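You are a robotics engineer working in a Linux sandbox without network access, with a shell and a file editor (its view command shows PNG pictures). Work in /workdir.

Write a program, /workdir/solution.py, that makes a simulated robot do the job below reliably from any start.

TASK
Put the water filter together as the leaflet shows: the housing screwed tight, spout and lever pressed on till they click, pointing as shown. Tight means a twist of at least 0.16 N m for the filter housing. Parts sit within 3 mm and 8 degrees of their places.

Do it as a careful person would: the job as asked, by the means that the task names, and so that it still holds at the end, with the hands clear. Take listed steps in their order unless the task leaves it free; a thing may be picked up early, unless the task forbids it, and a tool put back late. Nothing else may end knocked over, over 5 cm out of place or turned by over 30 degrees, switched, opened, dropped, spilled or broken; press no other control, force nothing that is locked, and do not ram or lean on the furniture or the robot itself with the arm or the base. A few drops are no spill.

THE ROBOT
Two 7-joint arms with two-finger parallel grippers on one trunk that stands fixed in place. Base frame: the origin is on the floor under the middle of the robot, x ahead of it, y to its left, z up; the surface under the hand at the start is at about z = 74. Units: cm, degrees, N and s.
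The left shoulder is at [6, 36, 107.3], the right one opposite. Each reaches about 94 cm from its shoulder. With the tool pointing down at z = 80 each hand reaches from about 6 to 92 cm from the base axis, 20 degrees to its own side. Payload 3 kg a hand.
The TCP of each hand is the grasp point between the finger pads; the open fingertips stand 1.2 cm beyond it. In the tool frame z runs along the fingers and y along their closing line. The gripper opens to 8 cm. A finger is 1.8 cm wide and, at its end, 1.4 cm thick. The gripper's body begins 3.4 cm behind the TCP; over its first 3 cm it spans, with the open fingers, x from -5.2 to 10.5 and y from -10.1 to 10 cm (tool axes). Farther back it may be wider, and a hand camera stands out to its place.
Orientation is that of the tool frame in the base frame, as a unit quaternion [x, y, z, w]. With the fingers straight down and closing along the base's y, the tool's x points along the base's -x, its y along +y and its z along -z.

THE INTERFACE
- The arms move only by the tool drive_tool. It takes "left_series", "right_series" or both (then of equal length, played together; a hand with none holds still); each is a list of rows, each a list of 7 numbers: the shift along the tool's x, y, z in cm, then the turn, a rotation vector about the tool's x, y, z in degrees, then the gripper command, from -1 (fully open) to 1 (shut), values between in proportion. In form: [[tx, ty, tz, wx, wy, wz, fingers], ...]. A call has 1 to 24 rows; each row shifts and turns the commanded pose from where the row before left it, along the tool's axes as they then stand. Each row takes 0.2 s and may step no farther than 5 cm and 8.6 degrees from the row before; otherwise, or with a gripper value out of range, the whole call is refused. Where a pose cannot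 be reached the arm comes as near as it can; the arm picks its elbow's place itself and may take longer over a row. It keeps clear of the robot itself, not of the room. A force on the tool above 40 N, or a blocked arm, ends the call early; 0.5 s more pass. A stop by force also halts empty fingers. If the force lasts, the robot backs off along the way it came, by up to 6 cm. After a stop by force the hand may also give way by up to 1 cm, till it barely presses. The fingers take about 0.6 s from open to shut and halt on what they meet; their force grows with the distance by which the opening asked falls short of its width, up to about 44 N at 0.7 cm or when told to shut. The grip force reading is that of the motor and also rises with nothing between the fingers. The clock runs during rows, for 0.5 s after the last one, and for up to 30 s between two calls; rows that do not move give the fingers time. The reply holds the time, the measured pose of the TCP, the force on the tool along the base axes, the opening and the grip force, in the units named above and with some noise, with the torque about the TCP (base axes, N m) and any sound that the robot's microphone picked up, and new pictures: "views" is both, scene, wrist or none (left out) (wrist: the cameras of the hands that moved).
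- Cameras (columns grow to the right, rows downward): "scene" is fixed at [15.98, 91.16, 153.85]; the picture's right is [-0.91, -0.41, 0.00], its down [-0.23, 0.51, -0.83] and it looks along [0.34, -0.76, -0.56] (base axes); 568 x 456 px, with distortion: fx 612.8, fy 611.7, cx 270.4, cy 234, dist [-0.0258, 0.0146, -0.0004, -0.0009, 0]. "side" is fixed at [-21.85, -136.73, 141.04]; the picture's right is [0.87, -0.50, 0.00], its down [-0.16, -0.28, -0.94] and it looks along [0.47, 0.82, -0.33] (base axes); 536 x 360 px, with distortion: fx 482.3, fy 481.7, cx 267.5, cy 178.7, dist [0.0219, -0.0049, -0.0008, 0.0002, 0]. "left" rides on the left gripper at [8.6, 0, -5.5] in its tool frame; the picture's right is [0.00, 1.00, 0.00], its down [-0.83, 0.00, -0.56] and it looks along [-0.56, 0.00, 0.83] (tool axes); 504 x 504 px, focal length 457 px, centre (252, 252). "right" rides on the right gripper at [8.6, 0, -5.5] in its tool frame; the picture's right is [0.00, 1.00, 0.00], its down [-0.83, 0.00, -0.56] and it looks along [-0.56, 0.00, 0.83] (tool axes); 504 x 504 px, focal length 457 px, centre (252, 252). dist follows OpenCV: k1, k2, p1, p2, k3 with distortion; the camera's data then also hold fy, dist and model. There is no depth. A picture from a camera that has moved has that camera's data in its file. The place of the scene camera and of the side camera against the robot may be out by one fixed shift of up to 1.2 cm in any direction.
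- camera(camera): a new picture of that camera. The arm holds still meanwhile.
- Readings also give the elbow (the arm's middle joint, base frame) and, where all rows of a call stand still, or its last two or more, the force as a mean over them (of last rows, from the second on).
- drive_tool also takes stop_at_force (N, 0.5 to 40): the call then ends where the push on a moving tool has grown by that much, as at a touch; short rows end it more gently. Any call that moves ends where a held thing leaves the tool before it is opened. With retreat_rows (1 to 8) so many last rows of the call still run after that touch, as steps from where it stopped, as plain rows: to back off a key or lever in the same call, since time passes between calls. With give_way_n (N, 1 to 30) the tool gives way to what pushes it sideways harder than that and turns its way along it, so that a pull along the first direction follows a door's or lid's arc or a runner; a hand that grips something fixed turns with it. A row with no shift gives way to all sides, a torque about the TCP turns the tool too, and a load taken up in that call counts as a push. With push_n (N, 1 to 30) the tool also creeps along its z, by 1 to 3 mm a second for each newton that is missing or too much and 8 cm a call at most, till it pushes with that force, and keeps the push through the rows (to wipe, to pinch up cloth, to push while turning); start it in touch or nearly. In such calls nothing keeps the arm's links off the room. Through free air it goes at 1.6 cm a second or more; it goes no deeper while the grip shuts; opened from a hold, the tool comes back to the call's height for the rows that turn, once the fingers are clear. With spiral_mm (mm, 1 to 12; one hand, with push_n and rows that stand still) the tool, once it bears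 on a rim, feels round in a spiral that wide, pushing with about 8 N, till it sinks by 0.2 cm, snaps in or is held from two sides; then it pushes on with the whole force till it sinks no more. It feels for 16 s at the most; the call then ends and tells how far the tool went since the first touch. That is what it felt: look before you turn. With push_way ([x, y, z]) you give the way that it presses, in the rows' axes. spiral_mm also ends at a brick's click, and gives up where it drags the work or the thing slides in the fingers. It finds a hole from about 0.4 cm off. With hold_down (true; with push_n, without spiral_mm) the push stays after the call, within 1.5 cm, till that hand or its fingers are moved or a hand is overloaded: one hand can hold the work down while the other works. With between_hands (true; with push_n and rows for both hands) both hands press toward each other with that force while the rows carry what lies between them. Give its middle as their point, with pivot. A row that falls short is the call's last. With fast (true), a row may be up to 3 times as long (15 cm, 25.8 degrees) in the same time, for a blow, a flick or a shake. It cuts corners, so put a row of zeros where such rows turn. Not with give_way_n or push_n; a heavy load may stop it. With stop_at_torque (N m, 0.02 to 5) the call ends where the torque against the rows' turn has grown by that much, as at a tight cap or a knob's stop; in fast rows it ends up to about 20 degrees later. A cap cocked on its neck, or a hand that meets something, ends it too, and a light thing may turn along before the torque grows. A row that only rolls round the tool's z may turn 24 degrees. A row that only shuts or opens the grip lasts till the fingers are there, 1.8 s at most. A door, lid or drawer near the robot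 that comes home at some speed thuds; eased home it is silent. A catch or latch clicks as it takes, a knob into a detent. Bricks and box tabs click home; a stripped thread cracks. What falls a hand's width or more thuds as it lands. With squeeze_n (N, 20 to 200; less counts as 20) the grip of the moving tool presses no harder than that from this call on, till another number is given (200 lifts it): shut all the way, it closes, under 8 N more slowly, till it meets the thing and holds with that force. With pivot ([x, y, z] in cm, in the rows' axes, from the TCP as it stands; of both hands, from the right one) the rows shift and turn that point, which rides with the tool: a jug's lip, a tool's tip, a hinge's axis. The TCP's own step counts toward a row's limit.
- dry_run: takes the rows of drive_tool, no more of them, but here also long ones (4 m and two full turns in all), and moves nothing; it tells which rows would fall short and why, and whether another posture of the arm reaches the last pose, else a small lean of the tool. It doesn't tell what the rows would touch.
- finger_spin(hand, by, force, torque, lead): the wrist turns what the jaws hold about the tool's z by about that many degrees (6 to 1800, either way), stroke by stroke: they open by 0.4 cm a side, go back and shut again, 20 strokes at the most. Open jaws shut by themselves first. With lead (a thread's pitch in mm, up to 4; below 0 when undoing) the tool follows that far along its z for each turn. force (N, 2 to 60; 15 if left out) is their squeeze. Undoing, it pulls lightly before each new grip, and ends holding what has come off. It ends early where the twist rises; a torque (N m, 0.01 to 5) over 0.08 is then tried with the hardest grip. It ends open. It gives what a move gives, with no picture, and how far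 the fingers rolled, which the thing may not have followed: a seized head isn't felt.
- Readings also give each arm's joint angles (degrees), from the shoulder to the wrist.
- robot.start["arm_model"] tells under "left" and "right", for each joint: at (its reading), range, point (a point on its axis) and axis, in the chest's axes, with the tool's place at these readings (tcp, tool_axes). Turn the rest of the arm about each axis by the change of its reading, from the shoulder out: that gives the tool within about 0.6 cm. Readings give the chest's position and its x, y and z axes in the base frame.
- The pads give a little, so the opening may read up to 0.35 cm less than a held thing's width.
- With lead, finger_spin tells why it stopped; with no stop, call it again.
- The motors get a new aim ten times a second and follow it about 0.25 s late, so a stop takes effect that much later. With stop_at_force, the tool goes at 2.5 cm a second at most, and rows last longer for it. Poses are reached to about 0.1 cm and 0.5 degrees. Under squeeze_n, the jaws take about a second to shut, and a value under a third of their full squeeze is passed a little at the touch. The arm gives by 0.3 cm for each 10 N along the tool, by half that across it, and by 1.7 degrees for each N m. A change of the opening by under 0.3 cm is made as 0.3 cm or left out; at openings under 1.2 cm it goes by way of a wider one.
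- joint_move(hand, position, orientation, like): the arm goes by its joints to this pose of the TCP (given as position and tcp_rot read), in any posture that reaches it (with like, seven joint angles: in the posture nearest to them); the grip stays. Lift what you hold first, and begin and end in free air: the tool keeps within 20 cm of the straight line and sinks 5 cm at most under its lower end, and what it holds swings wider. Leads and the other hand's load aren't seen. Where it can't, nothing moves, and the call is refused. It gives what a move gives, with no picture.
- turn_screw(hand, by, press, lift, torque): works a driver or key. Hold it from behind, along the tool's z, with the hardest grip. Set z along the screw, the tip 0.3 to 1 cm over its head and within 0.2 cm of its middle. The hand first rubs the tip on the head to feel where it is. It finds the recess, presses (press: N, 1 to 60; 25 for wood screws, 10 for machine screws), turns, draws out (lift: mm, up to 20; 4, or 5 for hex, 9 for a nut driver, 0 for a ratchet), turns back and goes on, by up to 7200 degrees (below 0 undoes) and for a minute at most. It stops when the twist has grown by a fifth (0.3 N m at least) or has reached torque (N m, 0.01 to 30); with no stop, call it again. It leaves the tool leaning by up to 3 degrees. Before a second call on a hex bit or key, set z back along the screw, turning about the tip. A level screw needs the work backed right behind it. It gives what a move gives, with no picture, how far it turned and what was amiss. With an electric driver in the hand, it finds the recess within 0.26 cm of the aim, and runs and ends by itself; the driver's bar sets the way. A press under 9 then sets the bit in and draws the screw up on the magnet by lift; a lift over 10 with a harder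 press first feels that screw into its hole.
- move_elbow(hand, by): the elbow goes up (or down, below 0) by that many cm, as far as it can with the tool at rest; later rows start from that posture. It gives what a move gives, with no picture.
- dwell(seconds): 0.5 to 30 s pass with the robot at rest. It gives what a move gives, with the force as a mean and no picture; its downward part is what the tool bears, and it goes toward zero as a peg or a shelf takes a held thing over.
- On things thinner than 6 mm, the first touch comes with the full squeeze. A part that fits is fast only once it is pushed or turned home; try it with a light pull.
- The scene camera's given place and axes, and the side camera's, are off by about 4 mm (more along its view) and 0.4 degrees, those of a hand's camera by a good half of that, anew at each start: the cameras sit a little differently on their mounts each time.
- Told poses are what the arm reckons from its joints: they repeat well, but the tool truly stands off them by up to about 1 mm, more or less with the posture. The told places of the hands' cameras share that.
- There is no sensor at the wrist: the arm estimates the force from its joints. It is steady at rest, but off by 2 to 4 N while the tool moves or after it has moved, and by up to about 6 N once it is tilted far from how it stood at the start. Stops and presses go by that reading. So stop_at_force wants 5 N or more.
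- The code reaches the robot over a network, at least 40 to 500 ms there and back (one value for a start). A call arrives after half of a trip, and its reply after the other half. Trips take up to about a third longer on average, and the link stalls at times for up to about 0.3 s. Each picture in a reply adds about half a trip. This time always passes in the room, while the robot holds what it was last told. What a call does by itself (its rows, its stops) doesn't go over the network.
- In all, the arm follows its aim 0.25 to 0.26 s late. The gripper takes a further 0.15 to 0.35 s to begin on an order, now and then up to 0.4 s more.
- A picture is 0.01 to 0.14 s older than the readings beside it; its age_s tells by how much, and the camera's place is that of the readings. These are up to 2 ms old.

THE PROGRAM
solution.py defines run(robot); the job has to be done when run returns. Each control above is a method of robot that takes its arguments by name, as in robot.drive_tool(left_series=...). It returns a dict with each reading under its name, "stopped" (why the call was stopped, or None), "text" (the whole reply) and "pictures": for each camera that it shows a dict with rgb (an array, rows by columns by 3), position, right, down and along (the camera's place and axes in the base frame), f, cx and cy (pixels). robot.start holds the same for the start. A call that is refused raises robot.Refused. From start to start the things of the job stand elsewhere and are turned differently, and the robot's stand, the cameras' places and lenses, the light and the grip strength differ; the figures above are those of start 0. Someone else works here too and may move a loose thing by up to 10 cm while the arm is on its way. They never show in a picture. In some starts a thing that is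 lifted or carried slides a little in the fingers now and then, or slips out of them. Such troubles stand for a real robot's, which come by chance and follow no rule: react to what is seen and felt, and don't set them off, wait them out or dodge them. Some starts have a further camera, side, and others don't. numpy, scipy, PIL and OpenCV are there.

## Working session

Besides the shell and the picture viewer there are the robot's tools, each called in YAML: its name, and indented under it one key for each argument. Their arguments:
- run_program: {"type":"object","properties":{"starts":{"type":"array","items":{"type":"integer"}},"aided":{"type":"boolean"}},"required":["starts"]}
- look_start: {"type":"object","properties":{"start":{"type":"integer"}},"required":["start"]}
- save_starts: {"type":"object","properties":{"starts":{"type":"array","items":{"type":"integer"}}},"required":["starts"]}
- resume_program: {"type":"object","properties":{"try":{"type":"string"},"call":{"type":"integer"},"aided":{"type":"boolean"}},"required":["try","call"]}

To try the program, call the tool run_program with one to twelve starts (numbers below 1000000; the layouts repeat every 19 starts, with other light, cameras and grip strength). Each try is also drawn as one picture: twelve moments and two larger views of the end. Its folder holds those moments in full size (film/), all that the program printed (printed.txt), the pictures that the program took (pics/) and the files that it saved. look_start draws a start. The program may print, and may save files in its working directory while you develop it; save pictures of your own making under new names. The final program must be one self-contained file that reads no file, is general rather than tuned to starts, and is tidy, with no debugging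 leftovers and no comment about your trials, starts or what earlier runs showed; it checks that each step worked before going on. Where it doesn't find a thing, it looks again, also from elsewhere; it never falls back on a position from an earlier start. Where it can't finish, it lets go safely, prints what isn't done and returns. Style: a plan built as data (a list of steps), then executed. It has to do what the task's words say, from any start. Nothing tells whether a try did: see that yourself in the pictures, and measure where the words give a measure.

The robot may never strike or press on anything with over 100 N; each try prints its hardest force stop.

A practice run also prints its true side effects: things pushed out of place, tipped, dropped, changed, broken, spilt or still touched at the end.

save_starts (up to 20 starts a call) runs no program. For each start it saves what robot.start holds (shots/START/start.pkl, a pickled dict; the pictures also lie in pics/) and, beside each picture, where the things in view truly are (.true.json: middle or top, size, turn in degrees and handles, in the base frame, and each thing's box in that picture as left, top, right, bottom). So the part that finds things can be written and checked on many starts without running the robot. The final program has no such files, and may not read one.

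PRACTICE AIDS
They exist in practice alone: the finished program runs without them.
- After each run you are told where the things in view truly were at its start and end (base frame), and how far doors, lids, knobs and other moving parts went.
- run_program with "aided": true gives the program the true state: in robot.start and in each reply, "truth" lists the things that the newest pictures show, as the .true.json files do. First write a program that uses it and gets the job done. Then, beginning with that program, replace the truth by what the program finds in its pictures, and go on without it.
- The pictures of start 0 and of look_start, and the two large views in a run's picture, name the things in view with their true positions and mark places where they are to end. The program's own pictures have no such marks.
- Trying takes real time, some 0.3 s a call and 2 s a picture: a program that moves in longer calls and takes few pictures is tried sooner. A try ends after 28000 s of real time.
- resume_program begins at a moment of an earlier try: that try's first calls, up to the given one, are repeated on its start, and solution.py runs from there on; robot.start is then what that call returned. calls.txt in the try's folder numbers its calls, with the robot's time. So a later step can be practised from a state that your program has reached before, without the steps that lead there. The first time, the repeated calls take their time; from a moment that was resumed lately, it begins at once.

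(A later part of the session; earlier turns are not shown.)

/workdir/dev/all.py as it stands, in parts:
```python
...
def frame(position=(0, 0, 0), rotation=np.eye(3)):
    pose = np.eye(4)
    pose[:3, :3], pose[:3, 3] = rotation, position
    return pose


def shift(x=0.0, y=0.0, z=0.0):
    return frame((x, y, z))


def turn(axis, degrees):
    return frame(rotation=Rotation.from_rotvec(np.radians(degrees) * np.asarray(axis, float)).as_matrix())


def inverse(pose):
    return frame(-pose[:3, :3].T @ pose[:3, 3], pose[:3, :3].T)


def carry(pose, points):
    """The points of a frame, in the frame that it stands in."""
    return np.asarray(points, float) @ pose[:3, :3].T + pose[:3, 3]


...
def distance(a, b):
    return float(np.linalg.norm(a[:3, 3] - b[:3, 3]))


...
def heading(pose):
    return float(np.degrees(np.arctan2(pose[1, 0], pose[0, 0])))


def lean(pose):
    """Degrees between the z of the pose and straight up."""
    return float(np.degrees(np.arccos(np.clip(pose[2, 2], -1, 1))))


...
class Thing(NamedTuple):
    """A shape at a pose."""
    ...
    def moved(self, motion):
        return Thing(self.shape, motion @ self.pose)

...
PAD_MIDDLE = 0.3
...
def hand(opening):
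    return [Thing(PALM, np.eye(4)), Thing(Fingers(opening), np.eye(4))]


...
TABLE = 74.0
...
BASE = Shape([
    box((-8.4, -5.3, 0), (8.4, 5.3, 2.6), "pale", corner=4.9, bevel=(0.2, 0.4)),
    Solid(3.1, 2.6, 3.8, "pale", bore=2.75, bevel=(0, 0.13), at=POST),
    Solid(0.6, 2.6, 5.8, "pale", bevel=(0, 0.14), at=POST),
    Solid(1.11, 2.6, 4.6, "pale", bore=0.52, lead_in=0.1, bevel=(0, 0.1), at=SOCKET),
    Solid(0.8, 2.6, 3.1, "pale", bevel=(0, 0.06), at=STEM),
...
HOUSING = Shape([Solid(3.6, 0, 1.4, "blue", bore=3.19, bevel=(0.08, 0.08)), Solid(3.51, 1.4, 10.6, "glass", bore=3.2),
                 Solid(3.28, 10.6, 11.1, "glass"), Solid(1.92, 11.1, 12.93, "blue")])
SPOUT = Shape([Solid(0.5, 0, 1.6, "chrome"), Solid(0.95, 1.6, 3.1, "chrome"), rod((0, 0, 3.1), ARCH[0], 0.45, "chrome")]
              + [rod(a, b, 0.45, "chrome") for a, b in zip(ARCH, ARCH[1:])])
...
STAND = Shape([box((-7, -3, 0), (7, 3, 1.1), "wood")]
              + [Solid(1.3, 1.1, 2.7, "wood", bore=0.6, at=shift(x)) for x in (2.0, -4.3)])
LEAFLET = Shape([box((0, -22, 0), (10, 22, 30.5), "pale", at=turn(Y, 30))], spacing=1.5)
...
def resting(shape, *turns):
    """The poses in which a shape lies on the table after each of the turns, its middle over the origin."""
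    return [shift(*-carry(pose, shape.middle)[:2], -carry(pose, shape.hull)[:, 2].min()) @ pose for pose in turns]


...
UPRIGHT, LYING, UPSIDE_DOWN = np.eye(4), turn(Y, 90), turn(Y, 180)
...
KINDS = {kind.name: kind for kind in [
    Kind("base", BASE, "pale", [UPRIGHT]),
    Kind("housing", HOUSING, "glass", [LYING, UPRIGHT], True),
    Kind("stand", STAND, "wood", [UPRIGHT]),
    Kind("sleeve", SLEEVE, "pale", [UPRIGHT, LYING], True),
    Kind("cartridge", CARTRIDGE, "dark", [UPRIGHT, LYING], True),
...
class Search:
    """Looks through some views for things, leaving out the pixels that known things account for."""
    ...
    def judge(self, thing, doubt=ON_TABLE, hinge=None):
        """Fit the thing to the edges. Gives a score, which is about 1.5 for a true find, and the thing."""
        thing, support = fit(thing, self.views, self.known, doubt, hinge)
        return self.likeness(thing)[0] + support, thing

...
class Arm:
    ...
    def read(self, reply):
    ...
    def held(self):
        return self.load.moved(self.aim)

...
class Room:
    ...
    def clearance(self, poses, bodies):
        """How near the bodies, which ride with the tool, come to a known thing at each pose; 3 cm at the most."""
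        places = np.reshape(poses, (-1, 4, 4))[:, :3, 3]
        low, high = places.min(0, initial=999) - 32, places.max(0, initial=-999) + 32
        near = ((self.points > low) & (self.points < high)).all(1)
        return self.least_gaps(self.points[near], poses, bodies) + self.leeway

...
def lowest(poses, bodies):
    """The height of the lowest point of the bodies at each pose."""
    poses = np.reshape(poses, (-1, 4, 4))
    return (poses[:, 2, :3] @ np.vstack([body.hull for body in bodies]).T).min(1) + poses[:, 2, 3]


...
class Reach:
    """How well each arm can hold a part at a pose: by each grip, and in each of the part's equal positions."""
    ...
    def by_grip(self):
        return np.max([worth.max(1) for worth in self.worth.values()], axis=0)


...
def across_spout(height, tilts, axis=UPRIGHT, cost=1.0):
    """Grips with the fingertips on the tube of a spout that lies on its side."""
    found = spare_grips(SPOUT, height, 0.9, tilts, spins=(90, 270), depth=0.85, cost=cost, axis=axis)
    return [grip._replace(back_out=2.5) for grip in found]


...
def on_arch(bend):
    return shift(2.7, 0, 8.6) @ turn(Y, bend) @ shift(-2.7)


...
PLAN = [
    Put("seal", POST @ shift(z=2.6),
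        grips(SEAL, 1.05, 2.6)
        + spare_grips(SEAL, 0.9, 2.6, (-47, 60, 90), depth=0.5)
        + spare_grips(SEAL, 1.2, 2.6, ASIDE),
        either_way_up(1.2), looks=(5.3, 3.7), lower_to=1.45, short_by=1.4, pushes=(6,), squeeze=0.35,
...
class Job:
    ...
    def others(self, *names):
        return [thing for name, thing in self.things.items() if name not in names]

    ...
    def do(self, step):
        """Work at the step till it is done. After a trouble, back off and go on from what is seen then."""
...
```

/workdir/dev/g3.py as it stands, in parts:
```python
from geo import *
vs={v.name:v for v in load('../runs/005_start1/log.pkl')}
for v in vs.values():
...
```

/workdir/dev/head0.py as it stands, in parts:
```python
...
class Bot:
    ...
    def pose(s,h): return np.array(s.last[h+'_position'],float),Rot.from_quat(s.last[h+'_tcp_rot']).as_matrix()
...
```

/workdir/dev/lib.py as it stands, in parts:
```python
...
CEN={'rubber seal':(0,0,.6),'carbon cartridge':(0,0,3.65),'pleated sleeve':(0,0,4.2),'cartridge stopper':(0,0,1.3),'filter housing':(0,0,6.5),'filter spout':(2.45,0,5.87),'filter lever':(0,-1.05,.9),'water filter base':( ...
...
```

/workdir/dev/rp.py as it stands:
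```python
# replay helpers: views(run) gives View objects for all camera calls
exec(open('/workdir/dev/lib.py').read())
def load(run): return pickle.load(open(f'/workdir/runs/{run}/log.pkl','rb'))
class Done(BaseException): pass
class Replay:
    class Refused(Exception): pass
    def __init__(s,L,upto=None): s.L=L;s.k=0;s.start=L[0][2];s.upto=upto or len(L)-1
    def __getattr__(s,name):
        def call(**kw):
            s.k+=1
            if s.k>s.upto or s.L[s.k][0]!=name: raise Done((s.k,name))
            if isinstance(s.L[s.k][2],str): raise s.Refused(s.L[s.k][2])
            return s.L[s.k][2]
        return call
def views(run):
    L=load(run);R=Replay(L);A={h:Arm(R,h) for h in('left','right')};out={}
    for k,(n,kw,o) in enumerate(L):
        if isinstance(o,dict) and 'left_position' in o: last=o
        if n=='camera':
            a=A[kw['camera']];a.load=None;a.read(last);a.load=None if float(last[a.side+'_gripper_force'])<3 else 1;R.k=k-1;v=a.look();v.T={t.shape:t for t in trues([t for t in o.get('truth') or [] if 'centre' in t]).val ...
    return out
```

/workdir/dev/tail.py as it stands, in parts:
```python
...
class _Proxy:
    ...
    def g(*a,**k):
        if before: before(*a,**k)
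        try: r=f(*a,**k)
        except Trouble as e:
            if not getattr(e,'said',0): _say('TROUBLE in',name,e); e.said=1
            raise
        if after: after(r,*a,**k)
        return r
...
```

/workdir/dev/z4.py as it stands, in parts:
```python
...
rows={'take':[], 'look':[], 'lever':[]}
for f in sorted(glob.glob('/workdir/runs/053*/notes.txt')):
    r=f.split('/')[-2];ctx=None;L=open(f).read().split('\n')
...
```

```bash
cd /workdir/dev; cat z4.py; echo ------; cat z5.py; echo ------; cat lib.py; echo -----; cat src/b_solids.py | sed -n '95,192p'; grep -h "SLID spout" ../runs/0[45]*/notes.txt | wc -l; grep -H "SLID spout" ../runs/0[345]*/notes.txt | sed 's#../runs/##; s#/notes.txt##' | tail -60
```

```text
import glob,re,numpy as np
w=lambda a:(a+180)%360-180
rows={'take':[], 'look':[], 'lever':[]}
for f in sorted(glob.glob('/workdir/runs/053*/notes.txt')):
    r=f.split('/')[-2];ctx=None;L=open(f).read().split('\n')
    for l in L:
        if 'TAKE' in l: ctx='take'
        elif 'SEE_ON_BASE' in l: ctx='look'
        elif re.search(r'\d (LOOK|SURVEY|SEAT|SET_DOWN|POINT|CLICK)',l) or 'seen' in l: ctx=None
        m=re.search(r'note (spout|lever) \[.*?\] h(\S+) l(\S+) ERR \[(.*?)\] true yaw (\S+) tilt (\S+)',l)
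        if m and ctx and float(m[3])<10:
            e=np.array(m[4].split(),float);k=ctx if m[1]=='spout' else 'lever'
            if m[1]=='lever' and ctx=='take': continue
            rows[k].append((r,l.split()[0],round(w(float(m[2])-float(m[5])),1),round(float(np.hypot(*e[:2])),2),m[5]))
            ctx=None
for k,v in rows.items():
    if not v: continue
    h=np.abs([x[2] for x in v]);d=np.array([x[3] for x in v])
    print(k,len(v),'heading pct',np.percentile(h,[50,90,97,100]),'xy',np.percentile(d,[50,90,97,100]))
    print('  ',[x for x in v if abs(x[2])>2.6 or x[3]>.4])
------
# robustness of the close fits to the starting guess: 1 view vs 3 views
exec(open('/workdir/dev/rp.py').read())
rng=np.random.default_rng(0);out={}
class J0: pass
for r in sorted(glob.glob('/workdir/runs/053*'))[int(sys.argv[1])::2]:
    r=os.path.basename(r);V=views(r);ks=[k for k in V if k>16 and not V[k].w<1.5];groups=[]
    for k in ks:
        if groups and k-groups[-1][-1]<=2: groups[-1].append(k)
        else: groups.append([k])
    for gi,g in enumerate(groups):
        T=V[g[0]].T;t=T[SPOUT]
        if gi==0: t=Thing(SPOUT,T[STAND].pose@IN_STAND)
        for nm,vs in(('one',[V[g[0]]]),('left',[V[g[1]]]),('three',[V[k] for k in g])):
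            for _ in range(3):
                if gi==0:
                    guess=Thing(SPOUT,shift(*rng.normal(0,.25,2))@t.pose@turn(Z,rng.normal(0,2)));s=Search(vs,[T[STAND]])
                    sc,th=s.judge(guess,np.array([0.3,0.3,0.02,0.2,0.2,3.0]))
                else:
                    guess=Thing(SPOUT,shift(*rng.normal(0,.06,2))@t.pose@turn(Z,rng.normal(0,4)));s=Search(vs,[])
                    sc,th=s.judge(guess,np.array([0.08,0.08,0.15,0.5,0.5,3.0]))
                sc,th=s.judge_turn(th)
                out.setdefault((min(gi,1),nm),[]).append((abs(wrap(heading(th.pose)-heading(t.pose))),np.linalg.norm((th.middle-t.middle)[:2]),sc))
for k,v in sorted(out.items()):
    v=np.array(v);print(k,len(v),'head',np.percentile(v[:,0],[50,90,100]).round(1),'xy',np.percentile(v[:,1],[50,90,100]).round(2),'score',np.percentile(v[:,2],[0,10,50]).round(2))
------
import sys,glob,pickle,time,os
from PIL import Image
SRC=sorted(glob.glob('/workdir/dev/src/*.py'))
exec(compile(''.join(open(f).read() for f in SRC),'/workdir/dev/all.py','exec'))
open('/workdir/dev/all.py','w').write(''.join(open(f).read() for f in SRC))
np.set_printoptions(precision=3,suppress=True,linewidth=190)
def told(pic): return frame(pic['position'],Rotation.from_matrix(np.array([pic['right'],pic['down'],pic['along']]).T).as_matrix())
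def tcp(st,h): return frame(st[h+'_position'],Rotation.from_quat(st[h+'_tcp_rot']).as_matrix())
def tile(ims,cols,out='/workdir/dev/m1.png'):
    h=max(i.shape[0] for i in ims);w=max(i.shape[1] for i in ims);M=np.zeros((h*((len(ims)+cols-1)//cols),w*cols,3),np.uint8)
    for k,i in enumerate(ims): M[(k//cols)*h:(k//cols)*h+i.shape[0],(k%cols)*w:(k%cols)*w+i.shape[1]]=i
    Image.fromarray(M).save(out)
def overlay(view,things,others=(),size=500,crop=True,solid=True,gamma=.8):
    P=[];C=[]
    for j,t in enumerate(things):
        p=carry(t.pose,t.shape.edges(carry(inverse(t.pose),view.eye))[0]);s=view.shows(view.project(p),0)
        for b in list(others)+view.in_front+list(things)*solid: s[s]=~b.hides(p[s],view.eye)
        P.append(view.project(p[s]));C+=[[(0,255,0),(255,0,255),(255,255,0),(0,255,255)][j%4]]*s.sum()
    P=np.vstack(P);lo=np.zeros(2);n=504
    if crop and len(P):
        n=int(min(504,np.ptp(P,axis=0).max()+24));lo=np.clip(np.round((P.min(0)+P.max(0)-n)/2),0,504-n)
    x,y=lo.astype(int);k=size/n
    im=cv2.resize((255*(view.rgb[y:y+n,x:x+n]/255.)**gamma).astype(np.uint8),(size,size),interpolation=cv2.INTER_CUBIC if k>1 else cv2.INTER_AREA)
    for q,c in zip(P,C): cv2.circle(im,tuple(np.round(((q-lo+.5)*k-.5)*16).astype(int)),13,c,-1,cv2.LINE_AA,4)
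    return np.ascontiguousarray(im[::-1,::-1])
NAMES={'rubber seal':SEAL,'carbon cartridge':CARTRIDGE,'pleated sleeve':SLEEVE,'cartridge stopper':STOPPER,'filter housing':HOUSING,'filter spout':SPOUT,'filter lever':LEVER,'water filter base':BASE,'spout stand':STAND}
CEN={'rubber seal':(0,0,.6),'carbon cartridge':(0,0,3.65),'pleated sleeve':(0,0,4.2),'cartridge stopper':(0,0,1.3),'filter housing':(0,0,6.5),'filter spout':(2.45,0,5.87),'filter lever':(0,-1.05,.9),'water filter base':(0,.9,2.9),'spout stand':(0,0,1.35)}
def trues(truth): return {t['name']:Thing(NAMES[t['name']],frame(t['centre'])@turn(Z,t['yaw'])@turn(Y,t['tilt'])@frame(-np.array(CEN[t['name']]))) for t in truth if t['name'] in NAMES}
def loadviews(*files):
    L=sum([pickle.load(open(f if '/' in f else f'/workdir/runs/{f}/log.pkl','rb')) for f in files],[]);best={'left':(0,CAMERA),'right':(0,CAMERA)};out=[]
    for n,h,st,pic in L:
        if best[h][0]<.88:
            f,s=fit(Thing(Fingers(st[h+'_width']),np.eye(4)),[View(pic,CAMERA,[])],[],np.array([.17,.17,.3,.03,.03,.15]),CAMERA,solid=False)
            if s>max(.75,best[h][0]): best[h]=(s,inverse(f.pose)@CAMERA)
    for n,h,st,pic in L:
        tool=told(pic)@inverse(CAMERA);v=View(pic,tool@best[h][1],[Thing(Fingers(st[h+'_width']),tool)]);v.name,v.h,v.st,v.tool=n,h,st,tool;v.T=trues(st.get('truth') or []);out.append(v)
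    return out
import json
def layout(s):
    T={}
    for k in(s%19,s%19+19):
        for f in glob.glob(f'/workdir/shots/{k}/pics/*.true.json'):
            j=json.load(open(f));j=j['things'] if isinstance(j,dict) else j
            T.update({x.shape:x for x in trues([t for t in j if 'centre' in t]).values()})
    return T
PAL={'table':(200,180,130),'pale':(255,255,255),'glass':(120,220,220),'blue':(0,0,255),'red':(255,0,0),'wood':(150,80,0),'dark':(70,0,90)}
def paintpic(v,op=None):
    im=np.zeros((504,504,3),np.uint8)
    for k,c in PAL.items(): im[v.paints&PAINTS[k]>0]=c
    if op is not None: im[~op]//=3
    return im[::-1,::-1]
-----


def rod(start, end, radius, paint=None):
    way = np.subtract(end, start)
    rotation = Rotation.align_vectors([way], [Z])[0].as_matrix()
    return Solid(radius, 0, np.linalg.norm(way), paint, at=frame(start, rotation), rims=False)


class Shape:
    """A rigid body made of solids."""

    def __init__(self, solids, spacing=0.6):
        self.solids, self.spacing = solids, spacing
        self.hull = np.vstack([solid.hull for solid in solids])
        bulk = [np.prod(np.add(solid.core, solid.radius)) * (solid.high - solid.low) for solid in solids]
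        self.middle = np.average([solid.hull.mean(0) for solid in solids], axis=0, weights=bulk)

    def skin(self):
        return np.vstack([solid.skin(self.spacing) for solid in self.solids])

    def gap(self, points):
        return np.min([solid.gap(points) for solid in self.solids], axis=0)

    def edges(self, eye):
        points, ways = zip(*[edge for solid in self.solids for edge in solid.edges(eye)])
        return np.vstack(points), np.vstack(ways)


class Thing(NamedTuple):
    """A shape at a pose."""
    shape: Shape
    pose: np.ndarray

    @property
    def middle(self):
        return carry(self.pose, self.shape.middle)

    @property
    def hull(self):
        return carry(self.pose, self.shape.hull)

    @property
    def skin(self):
        return carry(self.pose, self.shape.skin)

    def moved(self, motion):
        return Thing(self.shape, motion @ self.pose)

    def gap(self, points):
        return self.shape.gap(carry(inverse(self.pose), points))

    def hides(self, points, eye):
        back = inverse(self.pose)
        points, eye = carry(back, points), carry(back, eye)
        return np.any([solid.hides(points, eye) for solid in self.shape.solids if solid.paint != "glass"], axis=0)


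# ---------------------------------------------------------------- the hand

CAMERA = shift(8.56, 0, -5.43) @ turn(Y, -34.2) @ turn(Z, 90)
PAD_MIDDLE = 0.3

PALM = Shape([
    box((-2.0, -10.2, -5.5), (2.0, 10.2, -3.4)),
    box((-2.5, -10.4, -8.0), (2.5, 10.4, -5.5), corner=1.0),
    box((-3.2, -10.6, -12.5), (3.2, 10.6, -8.0), corner=2.5),
    box((-5.3, -1.8, -8.3), (-2.0, 1.8, -4.3)),
    box((-1.45, -1.35, -2.8), (1.45, 1.35, 0.0), at=CAMERA),
    rod((9.0, 0, -6.9), (2.5, 0, -9.8), 0.7),
    Solid(4.8, -27.0, -10.0),
    box((0, -3.2, -15.0), (9.4, 3.2, -10.8), at=turn(Z, 135)),
], spacing=2.0)


class Fingers(Shape):
    """Both fingers at an opening. Their edges are the straight ones of the dark pads."""

    PAD_EDGES = np.array([[(0.672, 0.186, 1.148), (0.685, 0.836, 1.154)],
                          [(0.806, 0.936, 0.999), (0.835, 0.928, -0.301)],
                          [(0.754, 0.793, -0.503), (-0.796, 0.785, -0.514)],
                          [(-0.937, 0.104, -0.445), (-0.928, 0.708, -0.466)],
                          [(-0.917, 0.004, -0.309), (-0.893, -0.008, 0.189)]])

    def __init__(self, opening):
        half = self.half = opening / 2
        pad = (-0.9, half, -0.5), (0.9, half + 1.45, 1.2)
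        root = (-1.05, half + 0.8, -3.5), (1.05, half + 2.6, -0.5)
        super().__init__([box(*corners, at=turn(Z, side)) for corners in (pad, root) for side in (0, 180)])

    def edges(self, eye):
        points, ways = zip(*[along((line + self.half * Y) * (1, side, 1), 1.0, 12)
                             for line in self.PAD_EDGES for side in (1, -1)])
        return np.vstack(points), np.vstack(ways)


def hand(opening):
    return [Thing(PALM, np.eye(4)), Thing(Fingers(opening), np.eye(4))]
14
032_start69:194  431.8   SLID spout [ 0.33 -1.02 15.16] tilt 102 z 75.6 w 0.0
034_start84: 26   57.0   SLID spout [-5.95 -1.96 12.16] tilt 93 z 74.8 w 0.0
034_start84:111  260.1   SLID spout [ 0.22  0.09 -0.52] tilt 4 z 82.6 w 0.8
034_start84:186  410.4   SLID spout [0.37 0.   0.05] tilt 93 z 77.0 w 0.8
034_start84:191  422.3   SLID spout [-0.02  0.02 -0.47] tilt 105 z 75.9 w 0.8
034_start84:202  439.4   SLID spout [ 1.24 -0.03  1.17] tilt 93 z 77.0 w 0.83
034_start84:213  472.2   SLID spout [-0.44  0.1   0.3 ] tilt 1 z 82.6 w 0.8
034_start84:225  502.0   SLID spout [-0.19  0.06  0.18] tilt 3 z 82.4 w 0.8
034_start85: 27   61.6   SLID spout [-2.66 -2.88  5.45] tilt 6 z 81.5 w 0.0
034_start85: 44   97.0   SLID spout [ 0.25 -0.03 -0.39] tilt 3 z 83.8 w 0.9
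034_start86: 27   67.4   SLID spout [-2.74 -0.74  5.55] tilt 5 z 81.4 w 0.0
034_start86: 44  106.8   SLID spout [ 0.15 -0.06 -0.4 ] tilt 3 z 83.8 w 0.9
034_start87: 25   50.4   SLID spout [-4.32  8.29 12.18] tilt 93 z 74.8 w 0.0
035_start88:319  605.3   SLID spout [-3.29 -2.58 17.66] tilt 100 z 75.4 w 0.0
035_start89:188  373.8   SLID spout [-43.18  11.95  84.12] tilt 95 z 2.5 w 0.0
035_start90:181  327.8   SLID spout [-0.61  0.42 11.77] tilt 94 z 75.2 w 0.0
035_start90:216  416.8   SLID spout [-0.09 -0.05  0.31] tilt 93 z 76.9 w 0.82
035_start90:227  465.3   SLID spout [-0.48  0.16  0.75] tilt 3 z 84.3 w 0.79
035_start90:241  498.1   SLID spout [-0.63  0.3   0.34] tilt 3 z 84.6 w 0.79
035_start90:253  530.8   SLID spout [-0.31  0.35  0.4 ] tilt 3 z 84.4 w 0.79
035_start91:183  347.6   SLID spout [ -5.62 -10.3   12.14] tilt 93 z 74.8 w 0.0
035_start91:221  434.8   SLID spout [ 0.1  -0.08 -0.26] tilt 0 z 85.5 w 0.88
037_start103:316  691.7   SLID spout [-5.68 -7.27 10.17] tilt 93 z 74.8 w 0.0
037_start103:354  782.1   SLID spout [ 0.19 -0.04 -0.2 ] tilt 0 z 87.2 w 0.92
050_start129:182  373.8   SLID spout [-0.24 -0.2   0.97] tilt 2 z 82.5 w 0.9
050_start88:203  408.1   SLID spout [0.28 0.05 0.11] tilt 1 z 83.2 w 0.9
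051_start142:182  360.1   SLID spout [0.05 9.18 7.47] tilt 98 z 75.9 w 0.0
051_start142:201  401.5   SLID spout [ 0.42 -0.01  0.27] tilt 2 z 86.5 w 0.83
051_start142:209  427.7   SLID spout [ 0.03  0.02 -0.35] tilt 1 z 84.4 w 0.84
051_start142:215  440.2   SLID spout [0.39 0.03 0.35] tilt 82 z 109.3 w 0.83
051_start144:184  365.1   SLID spout [-0.28 -0.    0.05] tilt 1 z 83.4 w 0.89
052_start146:193  370.2   SLID spout [ 0.17  0.35 -0.06] tilt 3 z 83.5 w 0.9
052_start153:180  319.8   SLID spout [ 0.75 -0.02  0.1 ] tilt 1 z 83.4 w 0.88
052_start153:219  393.1   SLID spout [ 0.13 -0.01  0.45] tilt 2 z 83.3 w 0.81
054_start157:199  356.5   SLID spout [ 0.    0.27 -0.16] tilt 2 z 84.4 w 0.89
054_start157:238  426.1   SLID spout [ 0.04 -0.06 -0.27] tilt 1 z 85.5 w 0.89
054_start161:190  324.4   SLID spout [-2.07  8.02 12.34] tilt 91 z 75.1 w 0.0
054_start161:222  390.2   SLID spout [-0.23  0.02 -0.42] tilt 4 z 84.5 w 0.84
```

```bash
cd /workdir/dev; cat > z6.py <<'EOF'
# kept-vs-slid margins for a held upright spout
exec(open('/workdir/dev/rp.py').read())
rng=np.random.default_rng(0);rows=[]
runs=sorted(glob.glob('/workdir/runs/05[234]*'))[int(sys.argv[1])::2]
for r in runs:
    r=os.path.basename(r)
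    try: V=views(r)
    except Exception as e: print(r,e);continue
    for k,v in V.items():
        t=v.T.get(SPOUT)
        if t is None or not .7<v.w<1.0 or lean(t.pose)>1.5 or abs(carry(inverse(v.tool),t.pose[:3,3])[2]-8.7)>1.2: continue
        hinge=v.tool@shift(z=PAD_MIDDLE);s=Search([v],[x for sh,x in v.T.items() if sh in(BASE,STAND,HOUSING)])
        t=Thing(SPOUT,frame(t.pose[:3,3])@turn(Z,heading(t.pose))); t=t.moved(frame(t.middle*0+v.T[SPOUT].middle-t.middle))
        for up in (0,0,0.5,1.0):
            prior=t.moved(shift(*rng.normal(0,.05,2),up+rng.normal(0,.04)))
            score,kept=s.judge(prior,np.array([0.06,0.02,0.01,0.5,0.7,1.5]),hinge)
            loose=np.array([0.25,0.03,0.3,0.6,5.0,2.0])
            better,slid=max([s.judge(prior.moved(shift(z=-d)),loose,hinge) for d in (0,.8,1.6,2.4)],key=first)
            e=lambda x:np.linalg.norm((x.pose[:3,3]-t.pose[:3,3])[:2]),
            rows.append((r,k,up,score,better,distance(slid.pose,kept.pose),kept.pose[:3,3]-t.pose[:3,3],slid.pose[:3,3]-t.pose[:3,3]))
pickle.dump(rows,open(f'z6_{sys.argv[1]}.pkl','wb'))
EOF
(time python z6.py 0) > o1.txt 2>&1 & (time python z6.py 1) > o2.txt 2>&1; wait; tail -5 o1.txt o2.txt
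python - <<'EOF'
import pickle,numpy as np
np.set_printoptions(precision=2,suppress=True,linewidth=200)
R=sum([pickle.load(open(f'/workdir/dev/z6_{k}.pkl','rb')) for k in (0,1)],[])
for up in (0,.5,1.):
    r=[x for x in R if x[2]==up];m=np.array([x[4]-x[3] for x in r])
    print(up,len(r),'margin pct',np.percentile(m,[0,5,25,50,75,90,95,99,100]),'kept score',np.percentile([x[3] for x in r],[0,10,50,90,100]))
    print('  kept xy err',np.percentile([np.hypot(*x[6][:2]) for x in r],[50,90,100]),'slid xy err',np.percentile([np.hypot(*x[7][:2]) for x in r],[50,90,100]),'slid z err',np.percentile([abs(x[7][2]) for x in r],[50,90,100]))
    if up==0:
        for x in r:
            if x[4]-x[3]>.08: print('   ',x[0],x[1],np.array(x[3:6]),x[6],x[7])
EOF
```

```text
0 192 margin pct [-0.24 -0.14 -0.06  0.    0.03  0.06  0.07  0.1   0.17] kept score [0.72 0.83 1.12 1.24 1.4 ]
  kept xy err [0.11 0.2  0.34] slid xy err [0.21 1.21 2.75] slid z err [0.18 1.19 2.42]
    053_start137 31 [1.17 1.27 0.2 ] [-0.02 -0.06  0.02] [-0.    0.09 -0.1 ]
    053_start146 36 [1.05 1.14 0.21] [-0.09 -0.05  0.06] [-0.07  0.12 -0.05]
    054_start157 192 [1.01 1.12 0.73] [-0.09  0.1   0.01] [ 0.02 -0.29 -0.6 ]
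    054_start157 205 [1.02 1.19 0.53] [-0.02  0.14  0.05] [ 0.04 -0.05 -0.45]
    054_start157 207 [1.18 1.27 0.34] [-0.07  0.22 -0.  ] [-0.03  0.05 -0.3 ]
    052_start153 232 [1.04 1.13 0.28] [ 0.15 -0.03 -0.01] [ 0.11  0.15 -0.22]
    053_start164 32 [0.72 0.82 0.1 ] [0.12 0.06 0.02] [ 0.09  0.03 -0.07]
    054_start162 201 [1.22 1.31 0.06] [ 0.01 -0.05  0.05] [-0.01 -0.1   0.02]
0.5 96 margin pct [-0.11 -0.05  0.05  0.11  0.15  0.2   0.21  0.24  0.27] kept score [0.54 0.73 1.   1.14 1.25]
  kept xy err [0.16 0.26 0.42] slid xy err [0.24 1.84 2.76] slid z err [0.25 1.27 1.83]
1.0 96 margin pct [-0.04  0.09  0.16  0.24  0.28  0.32  0.34  0.37  0.39] kept score [0.52 0.68 0.88 1.01 1.09]
  kept xy err [0.14 0.29 0.36] slid xy err [0.22 1.04 2.67] slid z err [0.22 0.85 1.19]tail: option used in invalid context -- 5
```

```bash
cd /workdir/dev; cat z1.py; cat > z7.py <<'EOF'
exec(open('/workdir/dev/rp.py').read())
L=load('054_start161');R=Replay(L,int(sys.argv[1]));job=Job(R)
_sl=Job.see_load
def sl(self,arm,view):
    if arm.load.shape is SPOUT:
        hinge, search = arm.aim @ shift(z=PAD_MIDDLE), Search([view], self.others())
        score, kept = search.judge(arm.held, np.array([0.06, 0.02, 0.01, 0.5, 0.7, 1.5]), hinge)
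        loose = np.array([0.25, 0.03, 0.3, 0.6, 5.0, 2.0])
        print(R.k,'kept',round(score,2),[(round(s,2),(t.middle-kept.middle).round(2)) for s,t in [search.judge(arm.held.moved(shift(z=-d)),loose,hinge) for d in (0,.8,1.6)]])
    return _sl(self,arm,view)
Job.see_load=sl
try:
    for step in PLAN: job.do(step)
except Done as e: print('done',e)
for a in job.arms.values(): a.robot=None
import dill
EOF
sed -i 's/^import dill$//' z7.py; cat >> z7.py <<'EOF'
S=dict(things={k:t.pose for k,t in job.things.items()},leaf=[t.pose for t in job.leaflets],clutter=job.clutter,top=job.top,seated=job.seated,joints={h:a.joints for h,a in job.arms.items()},shun=[(a.side,p) for a,p in job.shunned])
pickle.dump(S,open('s161.pkl','wb'));print({k:(v[:3,3],heading(v)) for k,v in S['things'].items()},[(p[:3,3],heading(p)) for p in S['leaf']],len(job.clutter))
EOF
time python z7.py 270
```

```text
exec(open('/workdir/dev/rp.py').read())
run_=sys.argv[1];upto=int(sys.argv[2])
L=load(run_);R=Replay(L,upto);J=Job(R)
try:
    for st in PLAN: J.do(st)
except Done as e: print('done',e,st)
a=J.holder;print(a and a.side, a and a.joints)
step=st
pickle.dump((J.things,J.seated,J.top,J.leaflets,J.clutter,{h:(x.aim,x.joints,x.load,x.grip,x.width) for h,x in J.arms.items()}),open('/tmp/z1.pkl','wb'))
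seat=raised(J.seat_of(step),step.let_go_at);room=J.room(step.part);A=list(J.arms.values())
for nm,G in(('planned',[a.grip]),('held',[a.grip._replace(tool=inverse(a.load.pose))])):
    r=Reach(A,seat,step.equals,G,room);tool=seat@G[0].tool
    print(nm,r.worth[a],r.joints[a].round(),'gap',[room.clearance([raised(tool,h)],hand(G[0].opening)) for h in(0,3,6)],'spare',a.chain.postures([tool])[1], 'low',lowest(tool,hand(8)[:1])-TABLE)
    print(best_leg(Hold(a),r,G) is not None)
print(inverse(a.grip.tool),'\n',a.load.pose)
189 kept 1.23 [(np.float64(1.26), array([ 0.01,  0.03, -0.05])), (np.float64(1.07), array([ 0.02,  0.08, -0.9 ])), (np.float64(1.1), array([-0.01,  0.07, -1.46]))]
Setback while trying to press the spout on till it clicks: a part slipped out of the left hand
213 kept 1.03 [(np.float64(1.22), array([-0.1 , -0.12, -0.45])), (np.float64(1.28), array([-0.12, -0.13, -0.86])), (np.float64(1.18), array([-0.05, -0.04, -1.77]))]
215 kept 0.82 [(np.float64(0.88), array([-0.05, -0.12, -0.12])), (np.float64(0.94), array([ 0.08,  0.47, -0.1 ])), (np.float64(0.66), array([-0.01,  0.05, -1.62]))]
218 kept 0.91 [(np.float64(0.92), array([0.02, 0.11, 0.01])), (np.float64(0.72), array([-0.01, -0.09, -0.41])), (np.float64(0.67), array([ 0.1 ,  0.44, -1.54]))]
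Setback while trying to press the spout on till it clicks: the spout does not go down to its seat
225 kept 0.82 [(np.float64(0.79), array([ 0.06,  0.06, -0.01])), (np.float64(0.68), array([ 0.03, -0.13, -1.11])), (np.float64(0.67), array([ 0.08,  0.16, -1.54]))]
228 kept 0.79 [(np.float64(0.94), array([0.08, 0.27, 0.1 ])), (np.float64(0.68), array([ 0.05,  0.18, -1.44])), (np.float64(0.75), array([ 0.08,  0.3 , -1.45]))]
230 kept 0.81 [(np.float64(0.9), array([0.05, 0.18, 0.12])), (np.float64(0.72), array([ 0.02,  0.19, -1.5 ])), (np.float64(0.71), array([ 0.02,  0.21, -1.5 ]))]
Setback while trying to press the spout on till it clicks: no hand can bring the spout to its seat
done (271, 'joint_move')
{'base': (array([53.842,  6.382, 73.986]), 8.538494538450717), 'stand': (array([ 34.434, -10.257,  73.996]), -103.9527630016307), 'lever': (array([30.106, 15.388, 73.985]), 174.49431988182695), 'seal': (array([50.578,  5.864, 76.566]), 8.527273986442955), 'cartridge': (array([50.581,  5.949, 77.594]), 9.051644283964874), 'sleeve': (array([50.594,  6.006, 76.577]), 8.451992610779243), 'stopper': (array([50.617,  5.975, 84.133]), 9.099417943661347), 'housing': (array([50.478,  5.903, 76.799]), 8.302186940304875)} [(array([67.5, 12. , 74. ]), -2.0), (array([ 65. , -60.5,  74. ]), 0.0)] 362
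real	1m41.972s
user	2m5.677s
sys	0m1.096s
```

```bash
cd /workdir/dev; grep -H "SLID" ../runs/05*/notes.txt ../runs/04[5-9]*/notes.txt | grep -v "w 0.0" | sed 's#../runs/##; s#/notes.txt##' | awk '{print}' | cut -c1-130 | grep -v "SLID seal" | tail -70
```

```text
050_start123:110  182.5   SLID housing [-0.13  0.06  0.52] tilt 86 z 79.3 w 3.78
050_start123:216  387.3   SLID lever [-0.13 -0.01  0.24] tilt 0 z 89.9 w 2.38
050_start129:113  233.7   SLID housing [ 0.18 -0.02  0.49] tilt 1 z 82.3 w 3.83
050_start129:182  373.8   SLID spout [-0.24 -0.2   0.97] tilt 2 z 82.5 w 0.9
050_start132:217  428.3   SLID lever [ 0.25 -0.03  0.01] tilt 0 z 77.2 w 2.38
050_start132:219  436.9   SLID lever [-0.39 -0.07 -0.1 ] tilt 0 z 88.1 w 2.38
050_start133:246  477.4   SLID lever [-0.24  0.09 -0.05] tilt 0 z 79.9 w 2.38
050_start88: 99  193.3   SLID stopper [-0.73 -0.01 -0.01] tilt 3 z 77.5 w 1.68
050_start88:203  408.1   SLID spout [0.28 0.05 0.11] tilt 1 z 83.2 w 0.9
051_start139:125  229.5   SLID housing [0.02 0.01 0.56] tilt 0 z 94.9 w 3.78
051_start140: 79  143.4   SLID cartridge [0.   0.03 1.82] tilt 0 z 78.0 w 3.27
051_start142:126  244.3   SLID housing [-0.24 -0.06 -0.05] tilt 1 z 95.6 w 3.86
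051_start142:201  401.5   SLID spout [ 0.42 -0.01  0.27] tilt 2 z 86.5 w 0.83
051_start142:209  427.7   SLID spout [ 0.03  0.02 -0.35] tilt 1 z 84.4 w 0.84
051_start142:215  440.2   SLID spout [0.39 0.03 0.35] tilt 82 z 109.3 w 0.83
051_start144:184  365.1   SLID spout [-0.28 -0.    0.05] tilt 1 z 83.4 w 0.89
051_start144:230  448.1   SLID lever [ 0.33 -0.07  0.17] tilt 0 z 77.2 w 2.4
052_start143:118  204.2   SLID housing [ 0.15  0.31 -0.1 ] tilt 90 z 79.7 w 3.86
052_start146:121  230.6   SLID housing [-0.28  0.05  0.32] tilt 47 z 84.0 w 3.79
052_start146:193  370.2   SLID spout [ 0.17  0.35 -0.06] tilt 3 z 83.5 w 0.9
052_start147:127  248.7   SLID housing [0.28 0.   0.17] tilt 49 z 84.4 w 3.81
052_start147:233  470.4   SLID lever [ 0.25 -0.04  0.02] tilt 1 z 76.1 w 2.4
052_start149:127  232.9   SLID housing [-0.19  0.02  0.26] tilt 19 z 84.6 w 3.78
052_start149:130  236.7   SLID housing [0.49 0.07 0.19] tilt 1 z 81.3 w 3.78
052_start153:180  319.8   SLID spout [ 0.75 -0.02  0.1 ] tilt 1 z 83.4 w 0.88
052_start153:219  393.1   SLID spout [ 0.13 -0.01  0.45] tilt 2 z 83.3 w 0.81
054_start147:128  247.2   SLID housing [ 0.22 -0.    0.17] tilt 49 z 85.1 w 3.81
054_start147:144  281.4   SLID housing [ 0.25 -0.03 -0.04] tilt 0 z 82.7 w 3.83
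054_start154:129  232.2   SLID stopper [-0.07  0.03  0.33] tilt 0 z 88.6 w 1.67
054_start155:125  251.3   SLID housing [-0.02  0.27  0.05] tilt 90 z 79.8 w 3.8
054_start155:127  259.7   SLID housing [-0.31 -0.1  -0.  ] tilt 0 z 82.7 w 3.8
054_start156:108  189.4   SLID housing [ 0.19 -0.04  0.21] tilt 90 z 79.8 w 3.81
054_start157:199  356.5   SLID spout [ 0.    0.27 -0.16] tilt 2 z 84.4 w 0.89
054_start157:238  426.1   SLID spout [ 0.04 -0.06 -0.27] tilt 1 z 85.5 w 0.89
054_start161:222  390.2   SLID spout [-0.23  0.02 -0.42] tilt 4 z 84.5 w 0.84
045_start119: 68  115.1   SLID sleeve [-6.08 -0.82 12.76] tilt 26 z 78.9 w 3.92
045_start119:230  398.0   SLID lever [-0.25 -0.   -0.01] tilt 0 z 77.1 w 2.38
045_start119:232  404.6   SLID lever [ 0.24 -0.09  0.05] tilt 1 z 82.0 w 2.38
045_start122: 82  134.7   SLID sleeve [-6.32  8.12 14.78] tilt 89 z 76.9 w 4.0
045_start122:116  221.4   SLID sleeve [0.33 0.07 0.14] tilt 90 z 78.7 w 4.9
045_start123: 69  133.6   SLID sleeve [0.23 0.05 3.14] tilt 0 z 88.3 w 4.86
045_start123: 79  153.7   SLID sleeve [ 1.07 -0.16 -0.15] tilt 16 z 88.4 w 4.86
045_start123: 89  174.8   SLID sleeve [ 0.76  0.06 -0.28] tilt 29 z 89.0 w 4.86
045_start123: 91  176.4   SLID sleeve [ 0.98  0.04 -0.69] tilt 34 z 88.6 w 4.86
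045_start123: 92  178.1   SLID sleeve [ 0.41  0.01 -0.57] tilt 44 z 87.5 w 4.86
045_start123: 95  181.8   SLID sleeve [ 0.77 -0.01 -2.33] tilt 80 z 87.4 w 4.86
045_start123: 96  183.4   SLID sleeve [-0.05  0.08 -0.42] tilt 86 z 87.5 w 4.86
045_start123: 97  200.6   SLID sleeve [-0.07  0.01 -0.31] tilt 90 z 87.6 w 4.86
049_start122: 66  104.8   SLID sleeve [0.13 0.01 1.91] tilt 0 z 78.5 w 5.0
049_start122:240  414.1   SLID lever [-0.21  0.12  0.15] tilt 4 z 79.6 w 2.38
049_start78:220  423.2   SLID lever [-0.26  0.1   0.06] tilt 1 z 79.8 w 2.38
```

```bash
cd /workdir/dev; cat > z8.py <<'EOF'
exec(open('/workdir/dev/rp.py').read())
L=load('054_start161');R=Replay(L,1);J=Job(R);S=pickle.load(open('s161.pkl','rb'))
J.things={k:Thing(KINDS[k].shape,p) for k,p in S['things'].items()};J.leaflets=[Thing(LEAFLET,p) for p in S['leaf']];J.clutter=S['clutter'];J.top=S['top'];J.seated=S['seated']
rest=resting(SPOUT,turn(X,93.4))[0];p=turn(Z,23.4)@rest;p=frame(np.array([63.83,13.47,74.78])-carry(p,CEN['filter spout']))@p
print(p,carry(p,[[0,0,0],[0,0,8.6],[2.7,0,11.3],[5.4,0,7.3]]))
step=PLAN[6];A=list(J.arms.values())
for lee in (0,.7):
  room=J.room('spout',leeway=lee)
  for nm,ax,hs in [('tube',UPRIGHT,(3.6,4.3,5.6,7.0))]+[(f'arch{b}',on_arch(b),(0,)) for b in range(0,181,22)]:
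    for h in hs:
      G=[g._replace(slack=.9) for g in across_spout(h,range(-135,136,5),ax)]
      r=Reach(A,p,[UPRIGHT],G,room);w=r.by_grip()
      tools=np.array([p@g.tool for g in G]);ok=(lowest(tools,hand(1.8)[1:])>TABLE-.2)&(lowest(tools,hand(8)[:1])>TABLE+.6)
      print(lee,nm,h,len(G),'above table',ok.sum(),'clear',(room.clearance(tools[ok],hand(1.8))>.3).sum() if ok.any() else 0,[(round((g.cost-1)*60),round(x,1),(t[:3,2]).round(1)) for g,x,t in zip(G,w,tools) if np.isfinite(x)][:4])
EOF
time python z8.py
```

```text
[[ 0.918  0.024  0.396 59.254]
 [ 0.397 -0.054 -0.916 17.875]
 [ 0.     0.998 -0.059 75.128]
 [ 0.     0.     0.     1.   ]] [[59.254 17.875 75.128]
 [62.664  9.996 74.618]
 [66.212  8.595 74.458]
 [67.104 13.332 74.695]]Traceback (most recent call last):
  File "/workdir/dev/z8.py", line 12, in <module>
    r=Reach(A,p,[UPRIGHT],G,room);w=r.by_grip()
  File "/workdir/dev/all.py", line 1143, in __init__
    self.worth[arm] = np.where(usable, worth, -np.inf).reshape(len(grips), -1)
                      ~~~~~~~~~~~~~~~~~~~~~~~~~~~~~~~~~~~~~~~~^^^^^^^^^^^^^^^^
ValueError: cannot reshape array of size 0 into shape (0,newaxis)

real	0m2.729s
user	0m2.724s
sys	0m0.170s
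```

```bash
cd /workdir/dev; sed -i 's/^      r=Reach(A,p,\[UPRIGHT\],G,room);w/      if not G: continue\n      r=Reach(A,p,[UPRIGHT],G,room);w/' z8.py; time python z8.py
```

```text
[[ 0.918  0.024  0.396 59.254]
 [ 0.397 -0.054 -0.916 17.875]
 [ 0.     0.998 -0.059 75.128]
 [ 0.     0.     0.     1.   ]] [[59.254 17.875 75.128]
 [62.664  9.996 74.618]
 [66.212  8.595 74.458]
 [67.104 13.332 74.695]]
0 tube 4.3 54 above table 21 clear 0 []
0 tube 5.6 82 above table 30 clear 0 []
0 tube 7.0 82 above table 29 clear 0 []
0 arch0 0 4 above table 0 clear 0 []
0 arch176 0 24 above table 4 clear 0 []
0.7 tube 4.3 54 above table 21 clear 4 [(100, np.float64(1.9), array([ 0. , -0.1, -1. ])), (105, np.float64(2.1), array([ 0.1, -0.2, -1. ])), (105, np.float64(2.1), array([ 0.1, -0.2, -1. ])), (100, np.float64(2.0), array([ 0. , -0.1, -1. ]))]
0.7 tube 5.6 82 above table 30 clear 1 [(135, np.float64(1.4), array([ 0.3, -0.6, -0.7]))]
0.7 tube 7.0 82 above table 29 clear 0 []
0.7 arch0 0 4 above table 0 clear 0 []
0.7 arch176 0 24 above table 4 clear 0 []
real	0m7.657s
user	0m7.673s
sys	0m0.176s
```

```bash
cd /workdir/dev; cat > z6.py <<'EOF'
# kept-vs-slid margins for a held upright spout
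exec(open('/workdir/dev/rp.py').read())
rng=np.random.default_rng(0);rows=[]
runs=sorted(glob.glob('/workdir/runs/05[234]*'))[int(sys.argv[1])::2]
for r in runs:
    r=os.path.basename(r)
    try: V=views(r)
    except Exception as e: print(r,e);continue
    for k,v in V.items():
        t=v.T.get(SPOUT)
        if t is None or not .7<v.w<1.0 or lean(t.pose)>1.5 or abs(carry(inverse(v.tool),t.pose[:3,3])[2]-8.7)>1.2: continue
        hinge=v.tool@shift(z=PAD_MIDDLE);s=Search([v],[x for sh,x in v.T.items() if sh in(BASE,STAND,HOUSING)])
        t=Thing(SPOUT,frame(t.pose[:3,3])@turn(Z,heading(t.pose))); t=t.moved(frame(t.middle*0+v.T[SPOUT].middle-t.middle))
        for up in (0,0,1.0,2.0):
            prior=t.moved(shift(*rng.normal(0,.06,2),up+rng.normal(0,.04)))
            K=[s.judge(prior,np.array([dx,0.02,0.01,0.5,0.7,1.5]),hinge) for dx in(.06,.12)]
            S=[max([s.judge(prior.moved(shift(z=-d)),np.array(l),hinge) for d in (0,.8,1.6,2.4,3.2)],key=first) for l in([0.25,0.03,0.3,0.6,1.0,2.0],[0.1,0.03,0.3,0.6,1.0,2.0])]
            rows.append((r,k,up,[(a,b.pose[:3,3]-t.pose[:3,3]) for a,b in K+S]))
pickle.dump(rows,open(f'z6_{sys.argv[1]}.pkl','wb'))
EOF
(time python z6.py 0) > o1.txt 2>&1 & (time python z6.py 1) > o2.txt 2>&1; wait; cat o1.txt
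cat > z6b.py <<'EOF'
import pickle,numpy as np
np.set_printoptions(precision=2,suppress=True,linewidth=200)
R=sum([pickle.load(open(f'/workdir/dev/z6_{k}.pkl','rb')) for k in (0,1)],[])
for up in (0,1.,2.):
    r=[x[3] for x in R if x[2]==up];print('up',up,len(r))
    for j in range(4): print('  ',j,'score',np.percentile([x[j][0] for x in r],[0,10,50,90]),'xy',np.percentile([np.hypot(*x[j][1][:2]) for x in r],[50,90,97,100]),'z',np.percentile([abs(x[j][1][2]) for x in r],[50,90,97,100]))
    for a,b in((0,2),(0,3),(1,2),(1,3)): print('   margin',a,b,np.percentile([x[b][0]-x[a][0] for x in r],[0,5,25,50,75,90,95,99,100]))
EOF
python z6b.py
```

```text
real	3m32.134s
user	3m22.748s
sys	0m1.930s
up 0 192
   0 score [0.73 0.82 1.11 1.24] xy [0.11 0.2  0.23 0.33] z [0.03 0.07 0.08 0.12]
   1 score [0.72 0.82 1.12 1.24] xy [0.1  0.19 0.22 0.33] z [0.03 0.07 0.08 0.12]
   2 score [0.74 0.87 1.14 1.27] xy [0.14 0.35 0.43 0.53] z [0.12 0.46 0.57 0.72]
   3 score [0.75 0.87 1.14 1.28] xy [0.14 0.24 0.29 0.42] z [0.1  0.31 0.37 0.49]
   margin 0 2 [-0.12 -0.01  0.01  0.03  0.06  0.09  0.11  0.2   0.24]
   margin 0 3 [-0.12 -0.01  0.01  0.03  0.05  0.09  0.11  0.2   0.23]
   margin 1 2 [-0.11 -0.02  0.01  0.03  0.06  0.08  0.12  0.17  0.21]
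   margin 1 3 [-0.11 -0.02  0.    0.03  0.05  0.08  0.1   0.18  0.2 ]
up 1.0 96
   0 score [0.51 0.67 0.89 1.03] xy [0.16 0.28 0.36 0.39] z [0.99 1.04 1.06 1.07]
   1 score [0.51 0.64 0.9  1.02] xy [0.23 0.4  0.46 0.51] z [0.99 1.04 1.06 1.07]
   2 score [0.73 0.87 1.14 1.28] xy [0.13 0.29 0.44 0.63] z [0.13 0.39 0.47 0.87]
   3 score [0.71 0.86 1.15 1.28] xy [0.13 0.23 0.3  0.45] z [0.12 0.29 0.36 0.76]
   margin 0 2 [0.1  0.15 0.22 0.25 0.29 0.33 0.36 0.38 0.4 ]
   margin 0 3 [0.07 0.13 0.22 0.26 0.3  0.33 0.36 0.41 0.47]
   margin 1 2 [0.12 0.15 0.21 0.25 0.3  0.34 0.35 0.37 0.41]
   margin 1 3 [0.06 0.14 0.21 0.26 0.3  0.34 0.36 0.39 0.4 ]
up 2.0 96
   0 score [0.44 0.64 0.78 0.92] xy [0.14 0.25 0.27 0.32] z [2.   2.04 2.08 2.08]
   1 score [0.43 0.62 0.77 0.92] xy [0.21 0.32 0.38 0.44] z [2.   2.04 2.08 2.08]
   2 score [0.8  0.87 1.14 1.27] xy [0.14 0.31 0.44 0.49] z [0.17 0.38 0.65 0.93]
   3 score [0.8  0.88 1.13 1.28] xy [0.14 0.23 0.27 0.31] z [0.15 0.29 0.33 0.48]
   margin 0 2 [0.07 0.17 0.32 0.36 0.41 0.45 0.47 0.54 0.66]
   margin 0 3 [0.07 0.18 0.33 0.36 0.4  0.45 0.48 0.54 0.62]
   margin 1 2 [0.09 0.17 0.31 0.36 0.42 0.45 0.46 0.5  0.67]
   margin 1 3 [0.09 0.18 0.31 0.36 0.42 0.46 0.47 0.5  0.63]
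```

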